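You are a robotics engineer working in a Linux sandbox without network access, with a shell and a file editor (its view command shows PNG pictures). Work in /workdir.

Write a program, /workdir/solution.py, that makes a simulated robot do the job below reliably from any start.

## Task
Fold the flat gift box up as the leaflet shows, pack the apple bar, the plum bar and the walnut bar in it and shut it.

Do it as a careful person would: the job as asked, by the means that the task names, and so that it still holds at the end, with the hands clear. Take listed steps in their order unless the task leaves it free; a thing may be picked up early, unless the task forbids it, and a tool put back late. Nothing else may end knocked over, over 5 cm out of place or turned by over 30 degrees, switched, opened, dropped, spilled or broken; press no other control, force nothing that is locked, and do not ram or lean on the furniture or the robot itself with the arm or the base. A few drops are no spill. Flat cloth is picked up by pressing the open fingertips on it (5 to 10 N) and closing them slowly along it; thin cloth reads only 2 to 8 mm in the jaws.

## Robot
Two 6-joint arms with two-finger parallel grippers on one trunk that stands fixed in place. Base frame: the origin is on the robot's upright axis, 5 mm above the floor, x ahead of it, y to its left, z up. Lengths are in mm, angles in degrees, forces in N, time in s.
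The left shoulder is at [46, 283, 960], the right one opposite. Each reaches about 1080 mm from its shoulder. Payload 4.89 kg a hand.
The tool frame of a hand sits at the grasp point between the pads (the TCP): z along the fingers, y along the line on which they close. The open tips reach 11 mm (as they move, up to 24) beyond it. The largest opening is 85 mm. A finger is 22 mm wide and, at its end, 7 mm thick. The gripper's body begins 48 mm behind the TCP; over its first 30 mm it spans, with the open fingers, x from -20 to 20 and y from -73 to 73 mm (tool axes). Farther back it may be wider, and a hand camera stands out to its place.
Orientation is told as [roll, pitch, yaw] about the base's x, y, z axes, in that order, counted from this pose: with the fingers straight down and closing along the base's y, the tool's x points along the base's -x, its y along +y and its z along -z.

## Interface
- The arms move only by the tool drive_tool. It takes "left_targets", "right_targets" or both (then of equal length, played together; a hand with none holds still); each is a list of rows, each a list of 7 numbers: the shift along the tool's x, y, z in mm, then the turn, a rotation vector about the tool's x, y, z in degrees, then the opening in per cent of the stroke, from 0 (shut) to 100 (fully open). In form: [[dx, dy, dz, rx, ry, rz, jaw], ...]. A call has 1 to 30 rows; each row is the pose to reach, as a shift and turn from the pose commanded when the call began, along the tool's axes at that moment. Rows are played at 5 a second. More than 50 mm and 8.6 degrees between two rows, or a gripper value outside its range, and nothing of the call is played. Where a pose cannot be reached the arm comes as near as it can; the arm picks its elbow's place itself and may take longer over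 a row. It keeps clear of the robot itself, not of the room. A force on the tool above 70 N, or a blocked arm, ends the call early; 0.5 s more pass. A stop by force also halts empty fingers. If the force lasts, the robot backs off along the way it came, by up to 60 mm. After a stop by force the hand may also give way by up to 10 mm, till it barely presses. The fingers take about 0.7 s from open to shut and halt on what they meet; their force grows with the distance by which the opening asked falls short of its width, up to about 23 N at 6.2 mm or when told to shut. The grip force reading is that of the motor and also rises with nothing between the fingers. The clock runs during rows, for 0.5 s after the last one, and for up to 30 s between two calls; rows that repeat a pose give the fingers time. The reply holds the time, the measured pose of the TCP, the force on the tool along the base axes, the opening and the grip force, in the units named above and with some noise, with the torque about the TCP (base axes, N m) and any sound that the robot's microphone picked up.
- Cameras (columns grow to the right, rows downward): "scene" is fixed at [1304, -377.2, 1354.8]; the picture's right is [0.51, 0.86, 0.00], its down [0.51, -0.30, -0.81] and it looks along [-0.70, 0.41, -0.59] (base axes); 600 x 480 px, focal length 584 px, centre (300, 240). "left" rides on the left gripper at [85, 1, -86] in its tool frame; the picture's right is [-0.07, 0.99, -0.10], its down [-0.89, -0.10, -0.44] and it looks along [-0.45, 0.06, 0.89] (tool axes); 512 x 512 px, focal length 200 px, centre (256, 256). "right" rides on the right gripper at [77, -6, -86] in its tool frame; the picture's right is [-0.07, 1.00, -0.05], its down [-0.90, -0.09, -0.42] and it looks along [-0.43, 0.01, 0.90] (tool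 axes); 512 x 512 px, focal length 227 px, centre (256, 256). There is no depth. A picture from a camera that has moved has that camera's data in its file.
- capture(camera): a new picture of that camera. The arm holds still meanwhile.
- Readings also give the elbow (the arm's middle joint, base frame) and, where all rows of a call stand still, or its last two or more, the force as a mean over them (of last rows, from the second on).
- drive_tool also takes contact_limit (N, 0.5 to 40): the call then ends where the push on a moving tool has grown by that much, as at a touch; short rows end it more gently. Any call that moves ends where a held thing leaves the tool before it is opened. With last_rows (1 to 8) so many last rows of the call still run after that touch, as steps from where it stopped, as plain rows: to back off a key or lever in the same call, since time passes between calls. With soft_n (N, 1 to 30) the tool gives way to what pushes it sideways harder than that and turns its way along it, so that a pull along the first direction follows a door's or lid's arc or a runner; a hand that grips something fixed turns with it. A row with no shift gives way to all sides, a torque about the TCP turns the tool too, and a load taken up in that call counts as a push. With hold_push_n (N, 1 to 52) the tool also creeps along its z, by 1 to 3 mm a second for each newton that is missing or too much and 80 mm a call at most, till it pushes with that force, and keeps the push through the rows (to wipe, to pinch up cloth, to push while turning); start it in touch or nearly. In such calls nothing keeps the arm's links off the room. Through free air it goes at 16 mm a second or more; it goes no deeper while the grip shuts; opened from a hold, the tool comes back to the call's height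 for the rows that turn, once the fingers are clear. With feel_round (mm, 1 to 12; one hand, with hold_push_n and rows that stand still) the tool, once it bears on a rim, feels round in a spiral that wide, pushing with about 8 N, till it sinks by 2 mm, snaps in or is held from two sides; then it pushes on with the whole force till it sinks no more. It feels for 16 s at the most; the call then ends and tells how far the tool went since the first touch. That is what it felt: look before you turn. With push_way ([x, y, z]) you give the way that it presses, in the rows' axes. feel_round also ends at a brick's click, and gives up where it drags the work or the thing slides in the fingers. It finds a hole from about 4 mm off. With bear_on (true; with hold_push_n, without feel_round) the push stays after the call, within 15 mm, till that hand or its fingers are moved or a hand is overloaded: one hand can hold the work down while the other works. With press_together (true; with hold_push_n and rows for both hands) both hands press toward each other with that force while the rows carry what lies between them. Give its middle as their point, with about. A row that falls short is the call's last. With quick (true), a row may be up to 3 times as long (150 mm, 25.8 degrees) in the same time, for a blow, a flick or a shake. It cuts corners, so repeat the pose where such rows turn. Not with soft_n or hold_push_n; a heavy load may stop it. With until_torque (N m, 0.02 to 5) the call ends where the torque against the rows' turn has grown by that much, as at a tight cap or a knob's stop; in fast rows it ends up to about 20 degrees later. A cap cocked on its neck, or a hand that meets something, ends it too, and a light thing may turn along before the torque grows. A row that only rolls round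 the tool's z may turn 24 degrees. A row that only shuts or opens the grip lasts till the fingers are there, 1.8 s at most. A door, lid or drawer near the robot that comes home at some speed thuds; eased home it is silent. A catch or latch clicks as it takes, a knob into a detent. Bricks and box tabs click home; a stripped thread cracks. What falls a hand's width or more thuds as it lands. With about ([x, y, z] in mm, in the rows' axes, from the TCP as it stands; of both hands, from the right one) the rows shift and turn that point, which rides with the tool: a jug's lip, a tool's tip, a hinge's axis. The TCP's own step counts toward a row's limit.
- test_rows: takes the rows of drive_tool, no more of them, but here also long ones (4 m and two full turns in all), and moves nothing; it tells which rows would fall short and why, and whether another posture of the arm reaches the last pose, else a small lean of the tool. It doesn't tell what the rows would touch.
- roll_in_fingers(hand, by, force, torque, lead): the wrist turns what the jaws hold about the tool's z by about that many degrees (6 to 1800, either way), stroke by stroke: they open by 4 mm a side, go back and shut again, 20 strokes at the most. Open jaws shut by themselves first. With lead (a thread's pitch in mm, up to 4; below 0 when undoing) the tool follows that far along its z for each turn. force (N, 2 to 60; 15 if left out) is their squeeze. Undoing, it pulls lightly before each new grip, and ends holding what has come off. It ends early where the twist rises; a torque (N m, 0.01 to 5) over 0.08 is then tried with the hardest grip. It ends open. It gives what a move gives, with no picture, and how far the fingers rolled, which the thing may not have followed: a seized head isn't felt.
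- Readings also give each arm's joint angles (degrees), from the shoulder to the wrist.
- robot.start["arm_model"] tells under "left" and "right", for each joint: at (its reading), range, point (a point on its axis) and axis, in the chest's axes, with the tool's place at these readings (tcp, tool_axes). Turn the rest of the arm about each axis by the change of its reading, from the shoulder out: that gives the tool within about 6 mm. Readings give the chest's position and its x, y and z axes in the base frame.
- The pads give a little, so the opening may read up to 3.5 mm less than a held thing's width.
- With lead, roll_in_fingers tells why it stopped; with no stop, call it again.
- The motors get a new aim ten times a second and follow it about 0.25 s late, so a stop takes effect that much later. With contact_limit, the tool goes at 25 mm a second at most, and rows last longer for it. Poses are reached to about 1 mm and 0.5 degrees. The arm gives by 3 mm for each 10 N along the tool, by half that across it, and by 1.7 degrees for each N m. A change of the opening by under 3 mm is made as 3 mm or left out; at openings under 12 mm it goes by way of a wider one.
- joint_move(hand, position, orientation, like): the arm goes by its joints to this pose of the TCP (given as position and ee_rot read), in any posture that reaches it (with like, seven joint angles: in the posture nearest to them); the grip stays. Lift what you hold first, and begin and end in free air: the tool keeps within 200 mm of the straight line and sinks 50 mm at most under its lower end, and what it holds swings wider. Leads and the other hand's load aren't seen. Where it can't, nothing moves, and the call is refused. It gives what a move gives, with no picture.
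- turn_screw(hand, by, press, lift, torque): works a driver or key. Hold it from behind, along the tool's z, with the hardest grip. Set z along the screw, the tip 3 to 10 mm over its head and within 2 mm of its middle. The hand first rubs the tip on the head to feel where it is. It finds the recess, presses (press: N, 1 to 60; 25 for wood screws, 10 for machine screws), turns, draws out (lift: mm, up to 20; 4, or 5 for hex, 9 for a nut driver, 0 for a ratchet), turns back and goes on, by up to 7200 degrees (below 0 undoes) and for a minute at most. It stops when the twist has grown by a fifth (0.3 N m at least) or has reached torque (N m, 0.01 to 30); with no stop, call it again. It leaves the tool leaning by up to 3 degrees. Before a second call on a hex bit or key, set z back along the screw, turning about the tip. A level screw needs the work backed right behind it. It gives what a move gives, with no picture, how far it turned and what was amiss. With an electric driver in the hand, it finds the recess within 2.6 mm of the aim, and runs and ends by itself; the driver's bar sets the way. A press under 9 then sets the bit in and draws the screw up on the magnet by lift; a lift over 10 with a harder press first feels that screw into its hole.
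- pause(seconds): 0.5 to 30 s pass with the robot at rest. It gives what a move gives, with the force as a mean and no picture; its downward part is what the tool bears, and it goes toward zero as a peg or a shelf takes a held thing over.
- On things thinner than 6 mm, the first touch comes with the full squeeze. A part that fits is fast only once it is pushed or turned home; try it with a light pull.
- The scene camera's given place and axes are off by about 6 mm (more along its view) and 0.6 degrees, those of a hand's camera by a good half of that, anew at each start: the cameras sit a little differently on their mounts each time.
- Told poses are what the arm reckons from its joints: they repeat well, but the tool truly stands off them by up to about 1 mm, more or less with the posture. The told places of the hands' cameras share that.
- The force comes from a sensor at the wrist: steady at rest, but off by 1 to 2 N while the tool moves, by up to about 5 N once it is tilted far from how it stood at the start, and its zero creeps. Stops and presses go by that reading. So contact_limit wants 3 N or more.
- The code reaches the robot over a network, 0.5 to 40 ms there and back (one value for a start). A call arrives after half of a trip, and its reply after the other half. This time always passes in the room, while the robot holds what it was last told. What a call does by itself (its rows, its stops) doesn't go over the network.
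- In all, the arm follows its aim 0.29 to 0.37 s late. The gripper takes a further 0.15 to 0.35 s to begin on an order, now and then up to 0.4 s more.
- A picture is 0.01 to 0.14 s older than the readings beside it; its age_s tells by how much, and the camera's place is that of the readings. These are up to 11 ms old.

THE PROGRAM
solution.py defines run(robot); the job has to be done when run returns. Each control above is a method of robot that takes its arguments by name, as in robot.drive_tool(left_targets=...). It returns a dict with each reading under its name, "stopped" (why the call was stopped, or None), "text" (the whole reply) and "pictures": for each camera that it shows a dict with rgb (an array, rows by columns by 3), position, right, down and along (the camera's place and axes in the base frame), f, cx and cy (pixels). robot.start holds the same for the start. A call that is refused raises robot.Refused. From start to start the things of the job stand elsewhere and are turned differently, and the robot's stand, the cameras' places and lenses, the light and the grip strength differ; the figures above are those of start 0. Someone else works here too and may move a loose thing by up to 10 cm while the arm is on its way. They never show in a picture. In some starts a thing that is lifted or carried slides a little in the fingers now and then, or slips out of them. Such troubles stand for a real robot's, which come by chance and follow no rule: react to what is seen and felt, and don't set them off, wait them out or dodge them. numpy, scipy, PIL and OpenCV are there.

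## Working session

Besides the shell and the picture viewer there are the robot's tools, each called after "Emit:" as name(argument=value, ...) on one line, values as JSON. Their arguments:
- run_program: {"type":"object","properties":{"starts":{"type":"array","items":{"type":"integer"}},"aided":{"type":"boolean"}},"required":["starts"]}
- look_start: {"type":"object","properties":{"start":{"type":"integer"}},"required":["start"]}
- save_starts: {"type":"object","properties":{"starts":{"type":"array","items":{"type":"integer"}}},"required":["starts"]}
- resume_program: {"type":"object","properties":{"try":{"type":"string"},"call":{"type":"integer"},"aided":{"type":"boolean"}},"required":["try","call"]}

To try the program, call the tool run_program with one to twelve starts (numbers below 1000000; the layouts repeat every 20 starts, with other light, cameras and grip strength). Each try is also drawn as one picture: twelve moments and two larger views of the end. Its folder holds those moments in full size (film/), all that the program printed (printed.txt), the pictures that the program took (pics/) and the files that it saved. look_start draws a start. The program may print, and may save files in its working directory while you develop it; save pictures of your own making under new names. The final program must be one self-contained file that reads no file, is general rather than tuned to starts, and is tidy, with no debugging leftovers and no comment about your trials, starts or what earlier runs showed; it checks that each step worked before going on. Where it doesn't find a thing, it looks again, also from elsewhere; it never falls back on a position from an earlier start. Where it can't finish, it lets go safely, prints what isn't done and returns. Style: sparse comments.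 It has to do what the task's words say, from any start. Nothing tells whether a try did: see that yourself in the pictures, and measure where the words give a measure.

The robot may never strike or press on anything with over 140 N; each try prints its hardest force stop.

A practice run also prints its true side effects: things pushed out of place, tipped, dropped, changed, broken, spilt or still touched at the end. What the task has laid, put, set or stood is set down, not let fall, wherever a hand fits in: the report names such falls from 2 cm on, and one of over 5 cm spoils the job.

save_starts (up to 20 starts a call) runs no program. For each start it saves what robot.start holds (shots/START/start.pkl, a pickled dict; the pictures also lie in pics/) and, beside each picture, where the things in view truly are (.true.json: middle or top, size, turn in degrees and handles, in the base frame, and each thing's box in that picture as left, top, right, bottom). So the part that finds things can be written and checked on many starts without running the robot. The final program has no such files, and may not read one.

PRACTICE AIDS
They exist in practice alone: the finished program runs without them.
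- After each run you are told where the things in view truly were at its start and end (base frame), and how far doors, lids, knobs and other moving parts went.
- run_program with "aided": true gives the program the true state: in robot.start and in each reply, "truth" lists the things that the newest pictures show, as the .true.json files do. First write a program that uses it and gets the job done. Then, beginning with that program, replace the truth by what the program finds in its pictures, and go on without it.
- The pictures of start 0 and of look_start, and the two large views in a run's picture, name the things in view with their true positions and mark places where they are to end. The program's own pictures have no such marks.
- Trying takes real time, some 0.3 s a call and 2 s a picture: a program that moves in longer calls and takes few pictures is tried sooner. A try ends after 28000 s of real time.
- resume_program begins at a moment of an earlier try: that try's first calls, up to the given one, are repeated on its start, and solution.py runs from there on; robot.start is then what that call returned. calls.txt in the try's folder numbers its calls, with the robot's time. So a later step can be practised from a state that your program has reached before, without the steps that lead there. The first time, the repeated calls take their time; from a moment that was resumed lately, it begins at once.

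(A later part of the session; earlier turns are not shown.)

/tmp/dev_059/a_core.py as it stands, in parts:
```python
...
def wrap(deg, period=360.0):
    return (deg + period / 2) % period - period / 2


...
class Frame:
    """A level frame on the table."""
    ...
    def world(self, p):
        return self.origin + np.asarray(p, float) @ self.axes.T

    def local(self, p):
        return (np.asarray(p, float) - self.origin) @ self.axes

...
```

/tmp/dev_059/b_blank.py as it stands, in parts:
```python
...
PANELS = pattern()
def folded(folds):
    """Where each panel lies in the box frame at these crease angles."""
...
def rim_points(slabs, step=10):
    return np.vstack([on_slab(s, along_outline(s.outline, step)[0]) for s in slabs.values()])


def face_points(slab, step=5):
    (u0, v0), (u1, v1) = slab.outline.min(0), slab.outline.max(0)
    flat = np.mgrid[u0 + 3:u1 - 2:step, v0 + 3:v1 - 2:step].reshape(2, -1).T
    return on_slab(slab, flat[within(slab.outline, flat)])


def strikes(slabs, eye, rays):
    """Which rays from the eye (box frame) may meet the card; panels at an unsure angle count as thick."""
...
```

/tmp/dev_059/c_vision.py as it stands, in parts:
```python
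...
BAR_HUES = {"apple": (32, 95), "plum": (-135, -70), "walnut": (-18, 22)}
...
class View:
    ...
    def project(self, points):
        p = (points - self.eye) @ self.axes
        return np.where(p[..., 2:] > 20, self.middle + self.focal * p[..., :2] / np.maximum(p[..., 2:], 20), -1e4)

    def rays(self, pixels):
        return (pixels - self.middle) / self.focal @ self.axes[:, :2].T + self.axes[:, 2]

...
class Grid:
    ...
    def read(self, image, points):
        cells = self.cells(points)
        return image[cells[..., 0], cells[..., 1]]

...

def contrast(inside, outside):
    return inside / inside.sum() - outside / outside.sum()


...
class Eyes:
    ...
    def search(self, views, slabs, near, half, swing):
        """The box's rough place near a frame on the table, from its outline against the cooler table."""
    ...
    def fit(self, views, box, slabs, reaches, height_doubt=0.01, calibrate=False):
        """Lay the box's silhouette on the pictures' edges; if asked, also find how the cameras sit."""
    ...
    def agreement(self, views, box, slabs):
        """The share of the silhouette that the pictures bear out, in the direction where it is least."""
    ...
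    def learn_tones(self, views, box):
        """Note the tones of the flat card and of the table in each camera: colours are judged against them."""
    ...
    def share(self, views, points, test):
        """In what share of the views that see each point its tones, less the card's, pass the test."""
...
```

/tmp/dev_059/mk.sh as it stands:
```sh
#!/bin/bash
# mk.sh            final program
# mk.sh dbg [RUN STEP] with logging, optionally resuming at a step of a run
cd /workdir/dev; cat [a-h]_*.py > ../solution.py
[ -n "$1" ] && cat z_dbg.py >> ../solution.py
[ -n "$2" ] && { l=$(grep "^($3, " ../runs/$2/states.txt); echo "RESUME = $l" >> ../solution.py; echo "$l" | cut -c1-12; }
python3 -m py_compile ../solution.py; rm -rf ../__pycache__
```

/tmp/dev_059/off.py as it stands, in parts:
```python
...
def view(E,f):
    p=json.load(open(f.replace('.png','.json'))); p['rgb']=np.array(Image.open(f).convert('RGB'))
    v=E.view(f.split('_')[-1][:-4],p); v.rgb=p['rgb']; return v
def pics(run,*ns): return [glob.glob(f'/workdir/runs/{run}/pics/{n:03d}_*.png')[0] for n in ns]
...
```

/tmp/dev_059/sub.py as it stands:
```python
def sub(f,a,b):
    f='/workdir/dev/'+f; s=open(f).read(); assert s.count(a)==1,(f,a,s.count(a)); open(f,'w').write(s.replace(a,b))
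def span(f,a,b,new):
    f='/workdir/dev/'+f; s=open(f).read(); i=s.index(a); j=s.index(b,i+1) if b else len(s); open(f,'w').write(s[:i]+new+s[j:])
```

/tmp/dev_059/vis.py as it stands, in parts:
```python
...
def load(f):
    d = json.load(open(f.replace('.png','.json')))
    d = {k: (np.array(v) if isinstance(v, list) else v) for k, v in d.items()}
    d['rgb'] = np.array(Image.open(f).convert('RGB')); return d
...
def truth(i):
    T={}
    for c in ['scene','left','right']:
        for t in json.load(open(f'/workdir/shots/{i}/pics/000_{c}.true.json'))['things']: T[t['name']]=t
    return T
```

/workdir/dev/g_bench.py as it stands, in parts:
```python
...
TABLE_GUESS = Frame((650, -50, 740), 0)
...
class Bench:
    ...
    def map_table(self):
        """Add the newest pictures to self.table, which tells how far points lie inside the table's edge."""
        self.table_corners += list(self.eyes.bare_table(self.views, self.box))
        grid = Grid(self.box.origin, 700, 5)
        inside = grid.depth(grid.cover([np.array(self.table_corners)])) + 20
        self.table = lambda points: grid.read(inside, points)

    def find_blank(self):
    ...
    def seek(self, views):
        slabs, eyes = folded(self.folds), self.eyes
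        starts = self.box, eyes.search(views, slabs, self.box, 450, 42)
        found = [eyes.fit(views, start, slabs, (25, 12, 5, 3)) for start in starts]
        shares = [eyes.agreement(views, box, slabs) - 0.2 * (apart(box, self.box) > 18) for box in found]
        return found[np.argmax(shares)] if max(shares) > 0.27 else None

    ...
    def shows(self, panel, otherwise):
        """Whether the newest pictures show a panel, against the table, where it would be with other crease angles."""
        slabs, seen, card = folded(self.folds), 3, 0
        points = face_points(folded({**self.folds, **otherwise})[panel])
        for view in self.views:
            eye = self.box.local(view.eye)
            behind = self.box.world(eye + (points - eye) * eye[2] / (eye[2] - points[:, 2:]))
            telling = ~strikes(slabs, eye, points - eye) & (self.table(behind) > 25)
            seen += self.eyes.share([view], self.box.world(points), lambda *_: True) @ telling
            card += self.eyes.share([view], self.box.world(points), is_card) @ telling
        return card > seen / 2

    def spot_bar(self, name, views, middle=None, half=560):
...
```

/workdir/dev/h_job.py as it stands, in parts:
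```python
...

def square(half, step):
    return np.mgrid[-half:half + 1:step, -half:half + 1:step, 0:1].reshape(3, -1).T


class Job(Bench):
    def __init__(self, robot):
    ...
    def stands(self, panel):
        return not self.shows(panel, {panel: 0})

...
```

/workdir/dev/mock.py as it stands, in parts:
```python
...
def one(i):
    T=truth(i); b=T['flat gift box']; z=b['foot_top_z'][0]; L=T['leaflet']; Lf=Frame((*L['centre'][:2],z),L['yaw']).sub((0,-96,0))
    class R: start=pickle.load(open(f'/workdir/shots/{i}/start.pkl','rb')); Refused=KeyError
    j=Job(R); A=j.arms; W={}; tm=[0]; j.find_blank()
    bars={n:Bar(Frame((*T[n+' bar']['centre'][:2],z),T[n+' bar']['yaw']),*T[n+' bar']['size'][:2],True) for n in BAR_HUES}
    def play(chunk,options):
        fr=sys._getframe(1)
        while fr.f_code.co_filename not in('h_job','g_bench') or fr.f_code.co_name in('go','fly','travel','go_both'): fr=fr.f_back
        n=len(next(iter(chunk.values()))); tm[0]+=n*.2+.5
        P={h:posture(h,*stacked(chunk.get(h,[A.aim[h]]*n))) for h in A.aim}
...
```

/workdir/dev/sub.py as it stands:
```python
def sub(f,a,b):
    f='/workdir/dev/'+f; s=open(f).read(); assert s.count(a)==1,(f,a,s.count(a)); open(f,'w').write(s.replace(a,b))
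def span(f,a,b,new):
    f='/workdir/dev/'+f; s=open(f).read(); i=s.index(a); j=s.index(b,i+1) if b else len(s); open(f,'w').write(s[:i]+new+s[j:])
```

View /tmp/e219.png

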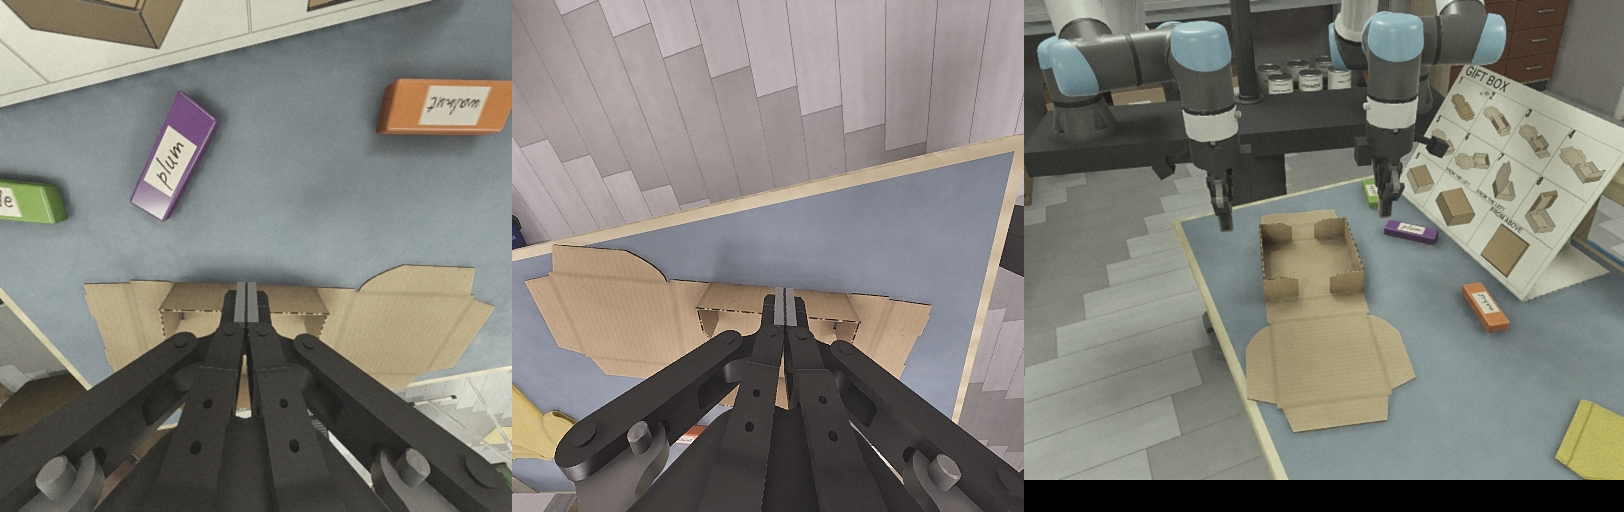

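```bash
cd /workdir/dev; cat > rep.py <<'E'
"""rebuild the survey state of an unaided run from its pictures"""
exec(open('/workdir/dev/off.py').read())
def rebuild(run):
    P=sorted(glob.glob(f'/workdir/runs/{run}/pics/*.png'))
    j=Job.__new__(Job); E=j.eyes=Eyes(None); j.table_corners=[]; j.folds={}; flat=folded({})
    j.views=[view(E,p) for p in P[:3]]
    box=E.search(j.views,flat,TABLE_GUESS,600,180); box=E.fit(j.views,box,flat,(25,12,5),height_doubt=10,calibrate=True)
    E.learn_tones(j.views,box); j.box=box; j.map_table()
    V=[view(E,p) for p in P[3:12]]
    j.box=E.fit(V,box,flat,(12,6,3),height_doubt=10,calibrate=True); E.learn_tones(V,j.box)
    return j,P
def detail(j,panel,otherwise):
    slabs=folded(j.folds); points=face_points(folded({**j.folds,**otherwise})[panel]); out=[]
    for v in j.views:
        eye=j.box.local(v.eye); behind=j.box.world(eye+(points-eye)*eye[2]/(eye[2]-points[:,2:]))
        t=~strikes(slabs,eye,points-eye)&(j.table(behind)>25)
        out.append((v.camera,int(t.sum()),int(j.eyes.share([v],j.box.world(points),lambda *_:True)@t),int(j.eyes.share([v],j.box.world(points),is_card)@t)))
    return len(points),out
E
python3 -B - <<'E'
exec(open('/workdir/dev/rep.py').read())
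j,P=rebuild('067_start219'); print(j.box.origin,j.box.yaw,j.eyes.card,j.eyes.table)
j.folds={('side',s):0.56*160 for s in (1,-1)}; j.folds.update({('ear',s,e):90 for s in (1,-1) for e in (1,-1)})
for ns in ((143,144,145),(171,172,173),(199,200,201)):
    j.views=[view(j.eyes,p) for p in pics('067_start219',*ns)]; S=folded(j.folds)
    j.box=j.eyes.fit(j.views,j.box,S,(9,4)); print(j.box.origin,j.box.yaw,j.eyes.agreement(j.views,j.box,S))
    for s in (1,-1):
        for e in (1,-1): print(s,e,j.stands(('ear',s,e)),detail(j,('ear',s,e),{('ear',s,e):0}))
E
```

```text
[656.73  46.99 744.16] -92.91491794895296 {'left': array([0.3 , 0.07, 5.13], dtype=float32), 'right': array([0.32, 0.01, 5.22], dtype=float32), 'scene': array([0.31, 0.09, 5.04], dtype=float32)} {'left': array([-0.37, -0.04, -0.03], dtype=float32), 'right': array([-0.42, -0.04, -0.07], dtype=float32), 'scene': array([-0.39, -0.04, -0.05], dtype=float32)}
[662.69  45.62 744.17] -92.5151937071532 0.9128864234802464
1 1 False (79, [('left', 24, 0, 0), ('right', 0, 0, 0), ('scene', 63, 63, 35)])
1 -1 True (87, [('left', 58, 0, 0), ('right', 0, 0, 0), ('scene', 23, 23, 0)])
-1 1 True (79, [('left', 0, 0, 0), ('right', 52, 0, 0), ('scene', 48, 48, 0)])
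-1 -1 True (85, [('left', 0, 0, 0), ('right', 57, 0, 0), ('scene', 27, 27, 0)])
[663.69  45.74 744.17] -92.60579169607055 0.9236970016645558
1 1 False (79, [('left', 24, 0, 0), ('right', 0, 0, 0), ('scene', 63, 63, 35)])
1 -1 True (87, [('left', 59, 0, 0), ('right', 0, 0, 0), ('scene', 23, 23, 0)])
-1 1 True (79, [('left', 0, 0, 0), ('right', 52, 0, 0), ('scene', 48, 48, 0)])
-1 -1 True (85, [('left', 0, 0, 0), ('right', 57, 0, 0), ('scene', 27, 27, 0)])
[665.3   46.44 744.17] -92.76321697663721 0.9252024508818818
1 1 False (79, [('left', 22, 0, 0), ('right', 0, 0, 0), ('scene', 63, 63, 40)])
1 -1 True (87, [('left', 59, 0, 0), ('right', 0, 0, 0), ('scene', 23, 23, 0)])
-1 1 True (79, [('left', 0, 0, 0), ('right', 52, 0, 0), ('scene', 48, 48, 0)])
-1 -1 True (85, [('left', 0, 0, 0), ('right', 57, 0, 0), ('scene', 27, 27, 0)])
```

```bash
cd /workdir/dev; rm -f /tmp/m.png; python3 -B - <<'E'
exec(open('/workdir/dev/rep.py').read())
j,P=rebuild('067_start219')
j.folds={('side',s):0.56*160 for s in (1,-1)}; j.folds.update({('ear',s,e):90 for s in (1,-1) for e in (1,-1)})
j.views=[view(j.eyes,p) for p in pics('067_start219',143,144,145)]; S=folded(j.folds)
j.box=j.eyes.fit(j.views,j.box,S,(9,4)); v=j.views[2]; print(j.eyes.errors)
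im=Image.fromarray(v.rgb).crop((210,200,370,340)).resize((960,840),Image.BICUBIC); d=ImageDraw.Draw(im)
T=lambda p:(v.project(j.box.world(p))-(210,200))*6
for x,y in T(rim_points(S,4)): d.point((x,y),fill='white')
for s in (1,-1):
  for e in (1,-1):
    pts=face_points(folded({**j.folds,('ear',s,e):0})['ear',s,e]); eye=j.box.local(v.eye); t=~strikes(S,eye,pts-eye); c=j.eyes.share([v],j.box.world(pts),is_card)
    for (x,y),k in zip(T(pts[t]),c[t]): d.ellipse((x-2,y-2,x+2,y+2),fill='red' if k else 'lime')
im.save('/tmp/m.png')
E
```

```text
{'scene': array([-0.76, -2.61,  5.5 , -0.82, -0.17,  0.57]), 'left': array([-4.49,  2.98,  5.49, -0.36,  0.22, -0.04]), 'right': array([-3.7 ,  1.19, -1.14,  0.29, -0.15, -0.28])}
```

View /tmp/m.png

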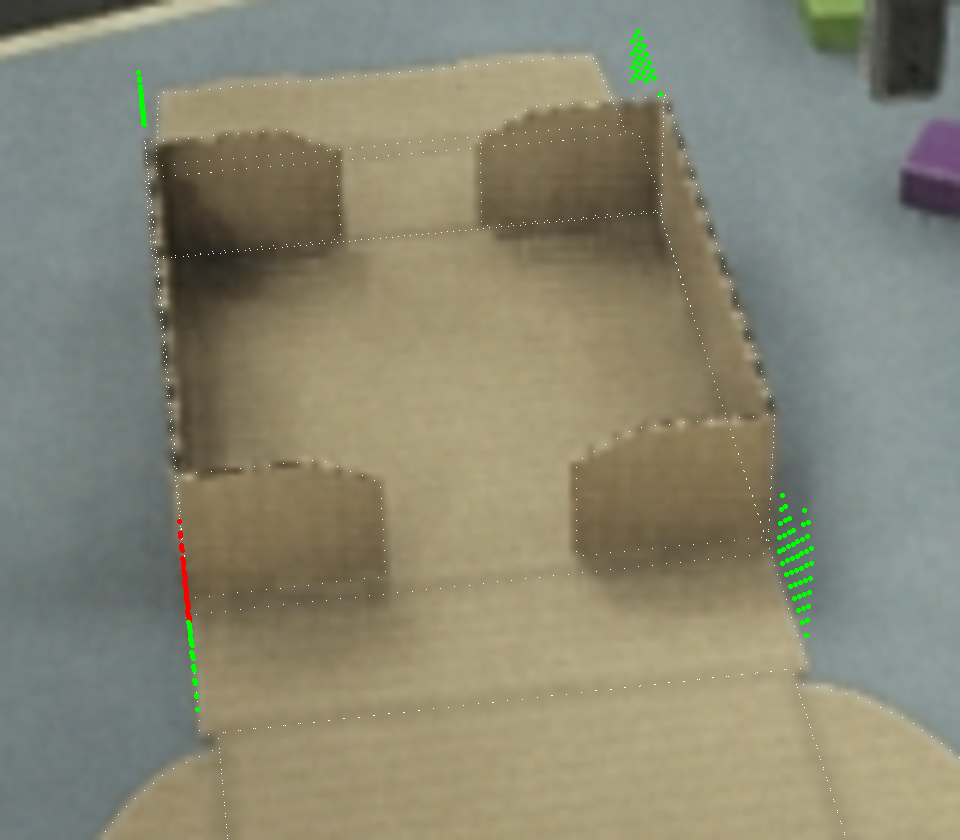

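```bash
cd /workdir/dev; python3 -B - <<'E'
from sub import *
sub('g_bench.py','''            telling = ~strikes(slabs, eye, points - eye) & (self.table(behind) > 25)
''','''            around = view.rays(view.project(self.box.world(points))[:, None] + square(2, 2)[:, :2]) @ self.box.axes
            telling = ~strikes(slabs, eye, around).any(1) & (self.table(behind) > 25)
''')
sq='''def square(half, step):
    return np.mgrid[-half:half + 1:step, -half:half + 1:step, 0:1].reshape(3, -1).T


'''
sub('h_job.py',sq,'')
sub('c_vision.py','def contrast(',sq+'def contrast(')
sub('rep.py',"t=~strikes(slabs,eye,points-eye)&","t=~strikes(slabs,eye,v.rays(v.project(j.box.world(points))[:,None]+square(2,2)[:,:2])@j.box.axes).any(1)&")
E
cat > /tmp/chk.py <<'E'
exec(open('/workdir/dev/rep.py').read())
cv2.setNumThreads(1)
def one(d):
    run=os.path.basename(d); j,P=rebuild(run); sc=[i for i,p in enumerate(P) if 'scene' in p and 'right' in P[i-1] and 'left' in P[i-2]]
    f=lambda p,o:'%d/%d'%tuple(np.sum([x[:1:-1] for x in detail(j,p,o)[1]],0))
    j.folds={('side',s):0.56*160 for s in (1,-1)}; j.folds.update({('ear',s,e):90 for s in (1,-1) for e in (1,-1)}); S=folded(j.folds)
    num=lambda i:int(os.path.basename(P[i])[:3])
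    i=[b for a,b in zip(sc,sc[1:]) if num(b)-num(a)>50][0]
    j.views=[view(j.eyes,p) for p in P[i-2:i+1]]; j.box=j.seek(j.views) or j.box
    out=run[4:]+' ears '+' '.join(f(('ear',s,e),{('ear',s,e):0}) for s in (1,-1) for e in (1,-1))
    j.folds=dict.fromkeys(PANELS.keys()-{'base'},90); j.views=[view(j.eyes,p) for p in P[-3:]]; b=j.seek(j.views)
    if b: j.box=b; j.map_table(); out+=' lid '+f('lid',{'lid':82})+' agree %.2f'%j.eyes.agreement(j.views,b,folded(j.folds))
    return out
from multiprocessing import Pool
with Pool(2) as p: print('\n'.join(p.map(one,sorted(glob.glob('/workdir/runs/06[67]_*')))))
E
OMP_NUM_THREADS=1 python3 -B /tmp/chk.py
```

```text
multiprocessing.pool.RemoteTraceback: 
"""
Traceback (most recent call last):
  File "/tmp/chk.py", line 8, in one
    i=[b for a,b in zip(sc,sc[1:]) if num(b)-num(a)>50][0]
      ~~~~~~~~~~~~~~~~~~~~~~~~~~~~~~~~~~~~~~~~~~~~~~~~~^^^
IndexError: list index out of range
"""

The above exception was the direct cause of the following exception:

Traceback (most recent call last):
  File "/tmp/chk.py", line 15, in <module>
    with Pool(2) as p: print('\n'.join(p.map(one,sorted(glob.glob('/workdir/runs/06[67]_*')))))
                                       ~~~~~^^^^^^^^^^^^^^^^^^^^^^^^^^^^^^^^^^^^^^^^^^^^^^^^^
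IndexError: list index out of range
```

View /tmp/ends_067.png

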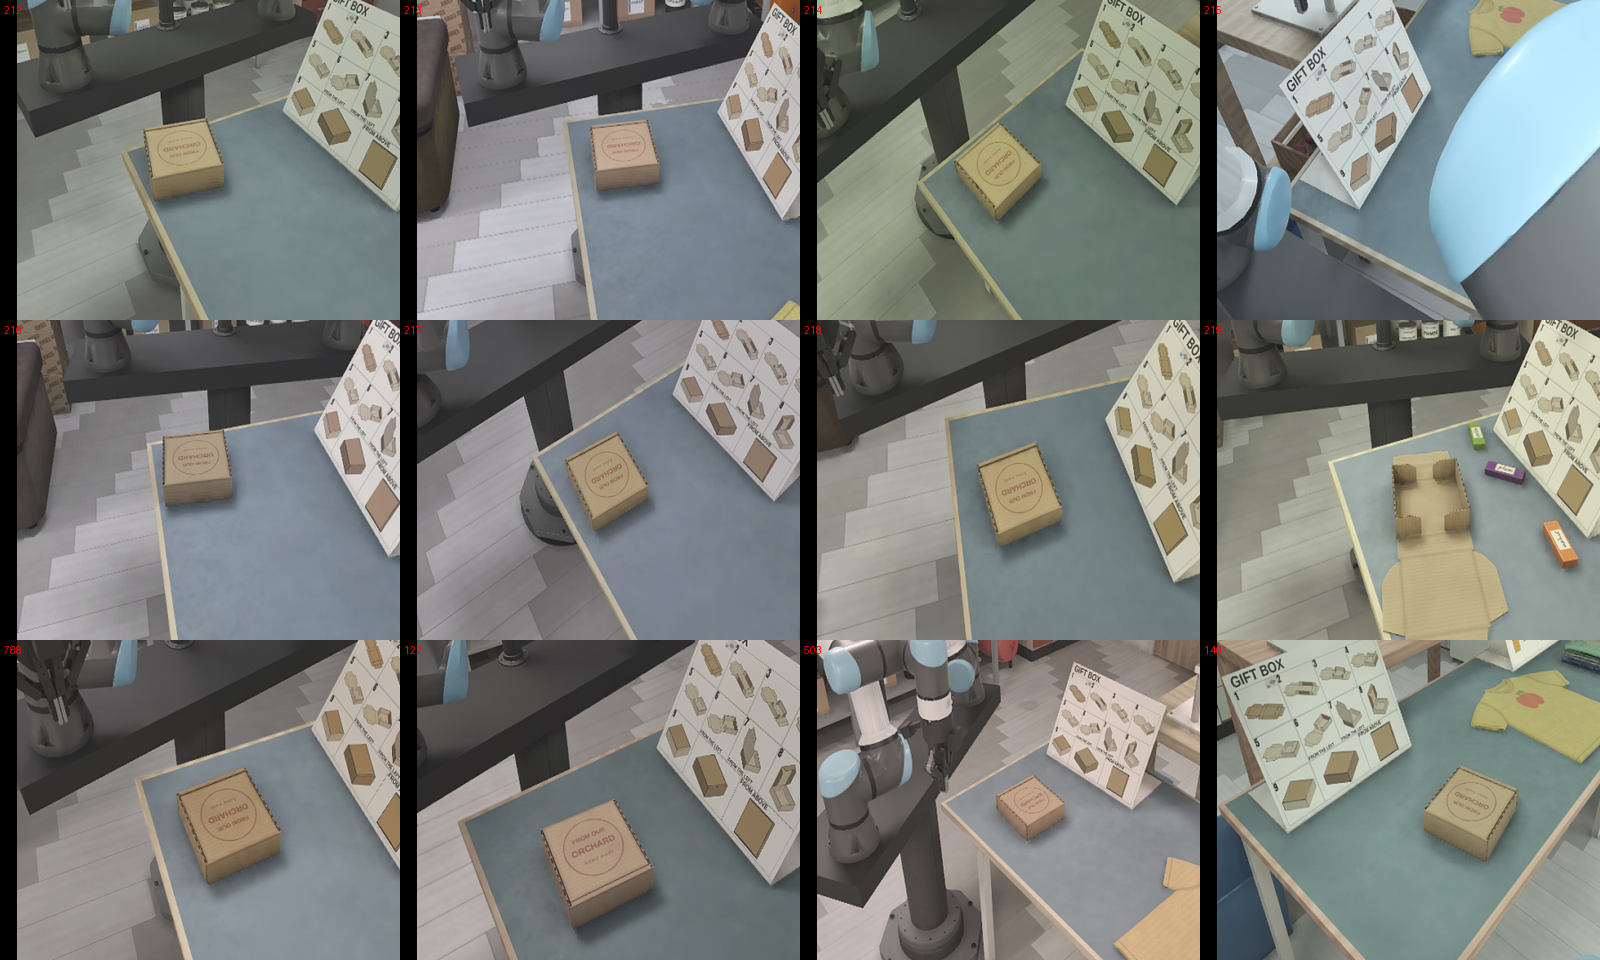

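```bash
cd /workdir/dev; sed -i 's/num(b)-num(a)>50\]/num(b)-num(a)>45 or b==sc[-1]]/' /tmp/chk.py; sed -i "s/if 'scene' in p and 'right' in P\[i-1\] and 'left' in P\[i-2\]/if p.endswith('scene.png') and P[i-1].endswith('right.png') and P[i-2].endswith('left.png')/" /tmp/chk.py; OMP_NUM_THREADS=1 python3 -B /tmp/chk.py; ls ../runs/067_start215/pics | grep png | sed 's/.png//; s/_left/l/; s/_right/r/; s/_scene/S/' | tr '\n' ' '
```

```text
start200 ears 14/14 0/0 0/60 29/61 lid 0/36 agree 0.67
start201 ears 0/0 0/0 0/48 0/39 lid 0/53 agree 0.68
start202 ears 0/39 0/77 0/0 0/0 lid 0/65 agree 0.71
start203 ears 0/29 0/24 0/0 0/0 lid 0/56 agree 0.78
start204 ears 0/0 0/0 0/48 0/21 lid 0/36 agree 0.62
start205 ears 0/0 0/0 0/43 0/26 lid 0/74 agree 0.71
start206 ears 0/10 0/62 0/0 0/7 lid 0/10 agree 0.72
start207 ears 0/2 0/24 0/10 0/48 lid 0/79 agree 0.71
start208 ears 0/0 0/0 0/43 0/34 lid 0/51 agree 0.70
start209 ears 0/0 0/9 0/29 0/28 lid 0/0 agree 0.72
start210 ears 0/0 0/0 0/63 0/46 lid 1/13 agree 0.59
start211 ears 0/5 0/0 0/53 0/30 lid 0/37 agree 0.69
start212 ears 0/8 7/7 0/37 0/35 lid 0/33 agree 0.59
start213 ears 0/0 0/29 0/0 0/0 lid 0/60 agree 0.64
start214 ears 0/0 0/0 0/41 0/36 lid 0/6 agree 0.65
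start215 ears 0/0 0/0 0/0 0/2
start216 ears 0/0 0/18 0/25 0/71 lid 0/75 agree 0.58
start217 ears 0/0 0/0 0/41 0/35 lid 0/26 agree 0.71
start218 ears 0/0 0/8 0/22 0/30 lid 0/13 agree 0.74
start219 ears 0/0 0/15 0/16 0/17
start365788 ears 0/0 0/0 0/50 0/58 lid 0/77 agree 0.63
start48122 ears 0/6 0/53 0/0 0/0 lid 0/8 agree 0.64
start730503 ears 0/0 0/0 0/6 0/16 lid 0/77 agree 0.72
start9146 ears 0/43 0/40 0/0 0/20 lid 0/46 agree 0.75
000l 000r 000S 004l 005r 009l 010r 013l 014r 026l 027r 028S 032l 033r 038l 039r 045l 046r 047S 048l 049r 050S 054l 055r 059l 060r 067l 068r 069S 070l 071r 072S 076l 077r 082l 083r 092l 093r 094S 100r 105l 106r 111l 112r 120l 121r 122S 127l 132l 133r 137l 138r 155l 156r 161l 162r 179l 180r 181S 184l 185r 189l 190r 198l 199r 200S 201l 202r 203S 211l 212r 213S 239l 240r 241S 244l 245r 246S 248l 249S 250l 251r 252S 258l 259S 260l 261r 262S 265l 266r 270l 271r 289l 290r 291S 295l 303l 304r 305S 309l 313l 314r 319l 320r 327l 328r 329S 333r 337r 346r 348r 357r 358S 359l 360r 361S 365l 366r 367S 373r 374l 375r 376S 378r 383r 384S 390r 395r 396S 399l 404l 405S 406l 407r 408S 414l 419l 420S 421l 422r 423S 426r 431r 432S 438r 440l 441r 442S 445l 446r 463l 464r 472l 473r 474S 488l 489r 490S 
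```

View /workdir/runs/067_start215/film.png

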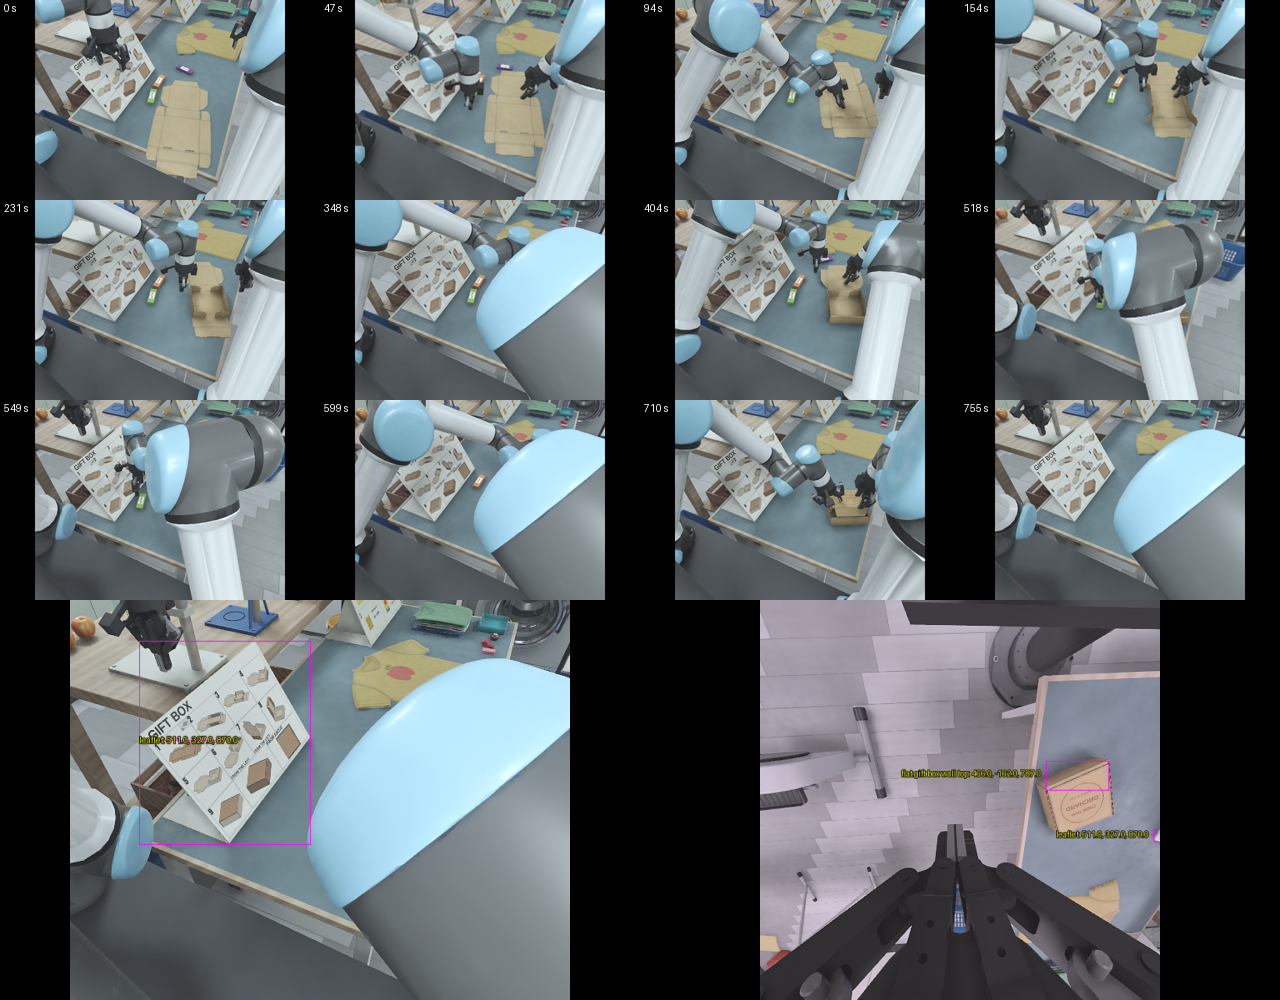

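```bash
cd /workdir/dev; for r in 066_start200 067_start212; do ls ../runs/$r/pics | grep png | sed 's/.png//; s/_left/l/; s/_right/r/; s/_scene/S/' | head -62 | tr '\n' ' '; echo; done; rm -f /tmp/m.png; python3 -B - <<'E'
exec(open('/workdir/dev/rep.py').read())
M=Image.new('RGB',(1600,700))
for k,run in enumerate(('066_start200','067_start212')):
    j,P=rebuild(run); sc=[i for i,p in enumerate(P) if p.endswith('scene.png') and P[i-1].endswith('right.png') and P[i-2].endswith('left.png')]
    j.folds={('side',s):0.56*160 for s in (1,-1)}; j.folds.update({('ear',s,e):90 for s in (1,-1) for e in (1,-1)}); S=folded(j.folds)
    num=lambda i:int(os.path.basename(P[i])[:3]); i=[b for a,b in zip(sc,sc[1:]) if num(b)-num(a)>45 or b==sc[-1]][0]; print(P[i])
    j.views=[view(j.eyes,p) for p in P[i-2:i+1]]; j.box=j.seek(j.views) or j.box; v=j.views[2]
    c=(v.project(j.box.origin)-(80,80)).astype(int)
    im=Image.fromarray(v.rgb).crop((*c,*(c+(160,140)))).resize((800,700),Image.BICUBIC); d=ImageDraw.Draw(im)
    T=lambda p:(v.project(j.box.world(p))-c)*5
    for x,y in T(rim_points(S,4)): d.point((x,y),fill='white')
    for s in (1,-1):
      for e in (1,-1):
        print(detail(j,('ear',s,e),{('ear',s,e):0}))
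        pts=face_points(folded({**j.folds,('ear',s,e):0})['ear',s,e]); eye=j.box.local(v.eye); t=~strikes(S,eye,pts-eye); cc=j.eyes.share([v],j.box.world(pts),is_card)
        for (x,y),q in zip(T(pts[t]),cc[t]): d.ellipse((x-2,y-2,x+2,y+2),fill='red' if q else 'lime')
    M.paste(im,(800*k,0))
M.save('/tmp/m.png')
E
```

```text
000l 000r 000S 004l 005r 009l 010r 013l 014r 026l 027r 028S 032l 033r 038l 039r 049l 050r 051S 057l 062l 063r 068l 069r 079l 080r 081S 087r 092l 093r 098l 099r 117l 118r 119l 120r 121S 125l 126r 127l 128r 129S 146l 147r 148S 151l 152r 156l 157r 167l 168r 169S 177l 178r 179S 204l 205r 206S 209l 210r 211S 213l 
000l 000r 000S 004l 005r 009l 010r 013l 014r 028l 029r 030S 034l 035r 040l 041r 047l 048r 049S 052l 053r 058l 059r 070l 071r 072S 078l 083l 084r 089l 090r 100l 101r 102S 107r 112l 113r 117l 118r 136l 137r 138l 139r 140S 144l 145r 146l 147r 148S 165l 166r 167S 170l 171r 175l 176r 190l 191r 192S 200l 201r 202S 
/workdir/runs/066_start200/pics/365_scene.png
(79, [('left', 14, 14, 14), ('right', 0, 0, 0), ('scene', 0, 0, 0)])
(87, [('left', 64, 0, 0), ('right', 0, 0, 0), ('scene', 0, 0, 0)])
(79, [('left', 0, 0, 0), ('right', 18, 18, 0), ('scene', 42, 42, 0)])
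(85, [('left', 0, 0, 0), ('right', 69, 56, 24), ('scene', 5, 5, 5)])
/workdir/runs/067_start212/pics/465_scene.png
(79, [('left', 8, 8, 0), ('right', 0, 0, 0), ('scene', 0, 0, 0)])
(87, [('left', 78, 7, 7), ('right', 0, 0, 0), ('scene', 0, 0, 0)])
(79, [('left', 0, 0, 0), ('right', 26, 0, 0), ('scene', 37, 37, 0)])
(85, [('left', 0, 0, 0), ('right', 85, 18, 0), ('scene', 17, 17, 0)])
```

View /tmp/m.png

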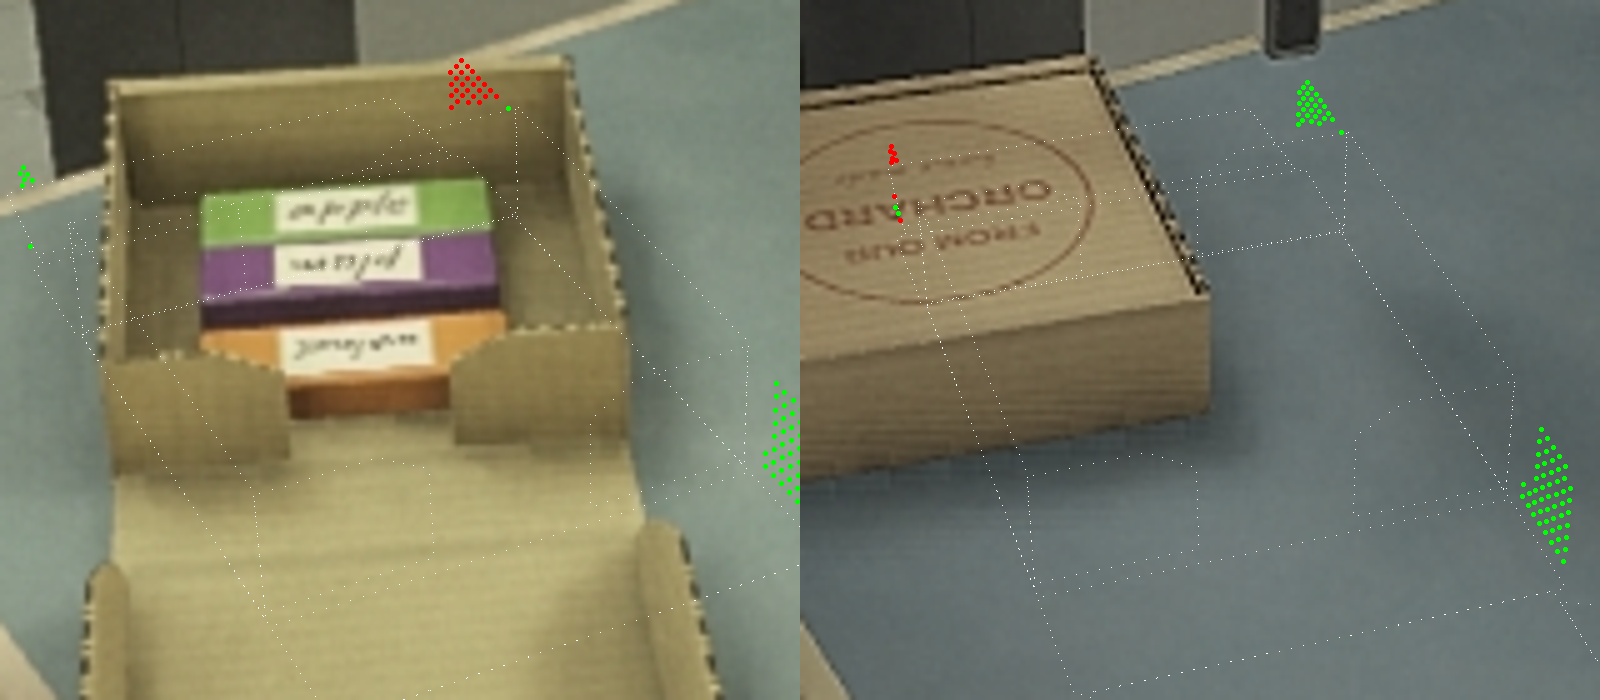

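```bash
cd /workdir/dev; python3 -B - <<'E'
from sub import *
sub('g_bench.py','folded(self.folds), 3, 0','folded(self.folds), 8, 0')
E
./mk.sh; ls ../shots | sort -n | tr '\n' ' '; cat vis.py | head -12
```

```text
0 1 2 3 4 5 6 7 8 9 10 11 12 13 14 15 16 17 18 19 20 21 22 23 24 25 26 27 28 29 30 31 32 33 34 35 36 37 38 39 import numpy as np, cv2, json
from PIL import Image
def load(f):
    d = json.load(open(f.replace('.png','.json')))
    d = {k: (np.array(v) if isinstance(v, list) else v) for k, v in d.items()}
    d['rgb'] = np.array(Image.open(f).convert('RGB')); return d
def proj(pic, P):
    q = np.asarray(P, float) - pic['position']
    z = q @ pic['along']
    return np.stack([pic['cx'] + pic['f']*(q @ pic['right'])/z, pic['cy'] + pic['f']*(q @ pic['down'])/z], -1), z
def ortho(pic, o, ex, ey, us, vs):
    U, Vv = np.meshgrid(us, vs)
```

Emit:
save_starts(starts=[5000,5001,5002,5003,5004,5005,5006,5007,5008,5009,5010,5011,5012,5013,5014,5015,5016,5017,5018,5019])

```text
shots/5000: start.pkl, pics/000_scene.true.json, pics/000_right.true.json, pics/000_left.true.json
shots/5001: start.pkl, pics/000_scene.true.json, pics/000_right.true.json, pics/000_left.true.json
shots/5002: start.pkl, pics/000_scene.true.json, pics/000_right.true.json, pics/000_left.true.json
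shots/5003: start.pkl, pics/000_scene.true.json, pics/000_right.true.json, pics/000_left.true.json
shots/5004: start.pkl, pics/000_scene.true.json, pics/000_right.true.json, pics/000_left.true.json
shots/5005: start.pkl, pics/000_scene.true.json, pics/000_right.true.json, pics/000_left.true.json
shots/5006: start.pkl, pics/000_scene.true.json, pics/000_right.true.json, pics/000_left.true.json
shots/5007: start.pkl, pics/000_scene.true.json, pics/000_right.true.json, pics/000_left.true.json
shots/5008: start.pkl, pics/000_scene.true.json, pics/000_right.true.json, pics/000_left.true.json
shots/5009: start.pkl, pics/000_scene.true.json, pics/000_right.true.json, pics/000_left.true.json
shots/5010: start.pkl, pics/000_scene.true.json, pics/000_right.true.json, pics/000_left.true.json
shots/5011: start.pkl, pics/000_scene.true.json, pics/000_right.true.json, pics/000_left.true.json
shots/5012: start.pkl, pics/000_scene.true.json, pics/000_right.true.json, pics/000_left.true.json
shots/5013: start.pkl, pics/000_scene.true.json, pics/000_right.true.json, pics/000_left.true.json
shots/5014: start.pkl, pics/000_scene.true.json, pics/000_right.true.json, pics/000_left.true.json
shots/5015: start.pkl, pics/000_scene.true.json, pics/000_right.true.json, pics/000_left.true.json
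shots/5016: start.pkl, pics/000_scene.true.json, pics/000_right.true.json, pics/000_left.true.json
shots/5017: start.pkl, pics/000_scene.true.json, pics/000_right.true.json, pics/000_left.true.json
shots/5018: start.pkl, pics/000_scene.true.json, pics/000_right.true.json, pics/000_left.true.json
shots/5019: start.pkl, pics/000_scene.true.json, pics/000_right.true.json, pics/000_left.true.json
```

Emit:
save_starts(starts=[777000,777001,777002,777003,777004,777005,777006,777007,777008,777009,777010,777011,777012,777013,777014,777015,777016,777017,777018,777019])

```text
shots/777000: start.pkl, pics/000_scene.true.json, pics/000_right.true.json, pics/000_left.true.json
shots/777001: start.pkl, pics/000_scene.true.json, pics/000_right.true.json, pics/000_left.true.json
shots/777002: start.pkl, pics/000_scene.true.json, pics/000_right.true.json, pics/000_left.true.json
shots/777003: start.pkl, pics/000_scene.true.json, pics/000_right.true.json, pics/000_left.true.json
shots/777004: start.pkl, pics/000_scene.true.json, pics/000_right.true.json, pics/000_left.true.json
shots/777005: start.pkl, pics/000_scene.true.json, pics/000_right.true.json, pics/000_left.true.json
shots/777006: start.pkl, pics/000_scene.true.json, pics/000_right.true.json, pics/000_left.true.json
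shots/777007: start.pkl, pics/000_scene.true.json, pics/000_right.true.json, pics/000_left.true.json
shots/777008: start.pkl, pics/000_scene.true.json, pics/000_right.true.json, pics/000_left.true.json
shots/777009: start.pkl, pics/000_scene.true.json, pics/000_right.true.json, pics/000_left.true.json
shots/777010: start.pkl, pics/000_scene.true.json, pics/000_right.true.json, pics/000_left.true.json
shots/777011: start.pkl, pics/000_scene.true.json, pics/000_right.true.json, pics/000_left.true.json
shots/777012: start.pkl, pics/000_scene.true.json, pics/000_right.true.json, pics/000_left.true.json
shots/777013: start.pkl, pics/000_scene.true.json, pics/000_right.true.json, pics/000_left.true.json
shots/777014: start.pkl, pics/000_scene.true.json, pics/000_right.true.json, pics/000_left.true.json
shots/777015: start.pkl, pics/000_scene.true.json, pics/000_right.true.json, pics/000_left.true.json
shots/777016: start.pkl, pics/000_scene.true.json, pics/000_right.true.json, pics/000_left.true.json
shots/777017: start.pkl, pics/000_scene.true.json, pics/000_right.true.json, pics/000_left.true.json
shots/777018: start.pkl, pics/000_scene.true.json, pics/000_right.true.json, pics/000_left.true.json
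shots/777019: start.pkl, pics/000_scene.true.json, pics/000_right.true.json, pics/000_left.true.json
```

```bash
cd /workdir/dev; cat > first.py <<'E'
import pickle
exec(open('/workdir/dev/off.py').read()); sys.path.insert(0,'/workdir/dev')
from vis import truth
cv2.setNumThreads(1)
def one(i):
    T={**truth(i%20),**truth(i)}; b=T['flat gift box']; z=b['foot_top_z'][0]; L=T['leaflet']; Lf=Frame((*L['centre'][:2],z),L['yaw']).sub((0,-96,0))
    class R: start=pickle.load(open(f'/workdir/shots/{i}/start.pkl','rb'))
    j=Job(R); j.look_around=lambda:[j.views]; cam=np.round(R.start['pictures']['scene']['position']).astype(int)
    try: j.find_blank()
    except Failed: return f'{i} {cam} NOBOX'
    e=lambda f,o,y:'(%.0f %.0f %.0f %.0fd)'%(*f.local(o),wrap(y-f.yaw))
    out=f"{i} {cam} box{e(j.box,(*b['centre'][:2],z),b['yaw'])} leaf{j.leaflet and e(j.leaflet,Lf.origin,Lf.yaw)}"
    for n in BAR_HUES:
        r=j.spot_bar(n,j.views); out+=' '+('-' if not r else '%.0f'%np.linalg.norm(r.frame.origin[:2]-T[n+' bar']['centre'][:2]))
    return out
from multiprocessing import Pool
S=[*range(5000,5020),*range(777000,777020)]
with Pool(2) as p: print('\n'.join(p.map(one,S)))
M=Image.new('RGB',(8*225,5*180))
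for k,i in enumerate(S): M.paste(Image.open(f'/workdir/shots/{i}/pics/000_scene.png').resize((225,180)),(k%8*225,k//8*180))
M.save('/tmp/firsts.png')
E
OMP_NUM_THREADS=1 python3 -B first.py
```

```text
5000 [1756 -652 1846] box(-0 -1 -2 0d) leaf(14 2 -2 1d) 3 4 2
5001 [1217  -70 1601] box(-2 2 1 -0d) leaf(2 3 1 0d) 2 6 6
5002 [1519 -938 1952] box(-1 -5 -2 -0d) leaf(5 2 -2 0d) 4 8 11
5003 [  51 -177 1582] box(1 -1 2 0d) leaf(-6 -3 2 3d) 5 3 6
5004 [1501 -771 1671] box(3 4 0 -0d) leaf(11 -3 0 0d) 3 4 2
5005 [1189 -941 1586] box(-1 -0 -2 0d) leaf(1 -0 -2 0d) 5 4 6
5006 [ 111  126 1529] box(-3 -5 -4 0d) leaf(3 -1 -4 0d) 12 6 8
5007 [1343  -41 1308] box(-0 2 -3 -0d) leaf(-2 -0 -3 1d) 4 2 4
5008 [1023 -470 1507] NOBOX
5009 [1639 -543 1488] box(3 1 4 -0d) leaf(1 -2 4 0d) 6 3 1
5010 [1557 -624 1526] box(1 3 3 -0d) leaf(6 1 3 1d) 6 6 5
5011 [1149 -436 1543] box(1 3 -4 -0d) leaf(14 -1 -4 0d) 2 1 5
5012 [1230 -485 1434] box(1 5 -4 0d) leaf(-1 -1 -4 0d) 8 7 2
5013 [1257 -824 1637] box(-1 -0 1 -0d) leaf(-1 1 1 1d) 9 8 5
5014 [1303 -894 1540] box(0 3 -0 -1d) leaf(3 -1 -0 0d) 5 7 3
5015 [1194 -466 1771] box(-2 -0 -2 0d) leaf(5 2 -2 1d) 8 6 5
5016 [1307 -280 1406] box(-1 2 -1 0d) leaf(8 4 -1 1d) 5 5 9
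5017 [1374 -773 1533] box(-1 4 1 -0d) leaf(3 -3 1 -2d) 5 5 6
5018 [1060 -374 1551] box(-1 4 -2 0d) leaf(-0 1 -2 0d) 3 8 3
5019 [1249  -74 1503] box(-1 6 -5 -0d) leaf(13 -1 -5 0d) 6 5 13
777000 [1233 -272 1469] box(-0 4 -0 0d) leaf(3 0 -0 1d) 3 7 6
777001 [1254 -242 1521] box(1 -0 -0 -0d) leaf(0 -0 -0 0d) 2 3 3
777002 [ 911 -580 1565] box(-1 -4 -0 -0d) leaf(3 2 -0 0d) 3 6 7
777003 [-128  -39 1873] box(-5 1 -1 0d) leaf(-8 4 -1 -1d) 6 6 9
777004 [1132 -501 1597] box(1 0 -0 -0d) leaf(7 -2 -0 0d) 4 0 5
777005 [1154 -522 1383] box(-0 1 -2 0d) leaf(3 -0 -2 0d) 6 3 3
777006 [ 893 -739 1304] box(-3 -2 1 0d) leaf(1 -1 1 0d) 5 4 4
777007 [1224  -29 1500] box(-2 1 -3 -0d) leaf(14 3 -3 1d) 5 3 5
777008 [ 885 -788 1363] box(2 -2 -5 0d) leaf(3 -2 -5 0d) 4 4 4
777009 [1222 -383 1530] box(0 1 1 -0d) leaf(-4 1 1 0d) 5 3 5
777010 [1391 -102 1396] box(2 1 0 -0d) leaf(5 -1 0 1d) 4 3 4
777011 [1145 -725 1395] box(-1 9 -7 0d) leaf(4 4 -7 0d) 7 4 11
777012 [1206 -399 1498] box(-1 3 -2 0d) leaf(2 2 -2 0d) 4 6 2
777013 [1417 -640 1661] box(-1 2 -0 -0d) leaf(7 1 -0 1d) 2 5 1
777014 [1462 -742 1529] box(-1 0 1 -0d) leaf(0 0 1 0d) 4 3 6
777015 [1096 -345 1405] box(-0 2 -2 0d) leaf(-2 1 -2 1d) 5 3 10
777016 [1376 -207 1358] box(3 1 -5 0d) leaf(7 -0 -5 1d) 4 2 2
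777017 [1264 -506 1796] box(1 2 -3 0d) leaf(6 -5 -3 -2d) 2 3 3
777018 [1037 -378 1558] box(1 0 -1 0d) leaf(1 0 -1 0d) 3 3 4
777019 [1415   17 1314] box(0 3 2 -0d) leaf(5 -0 2 0d) 1 1 7
```

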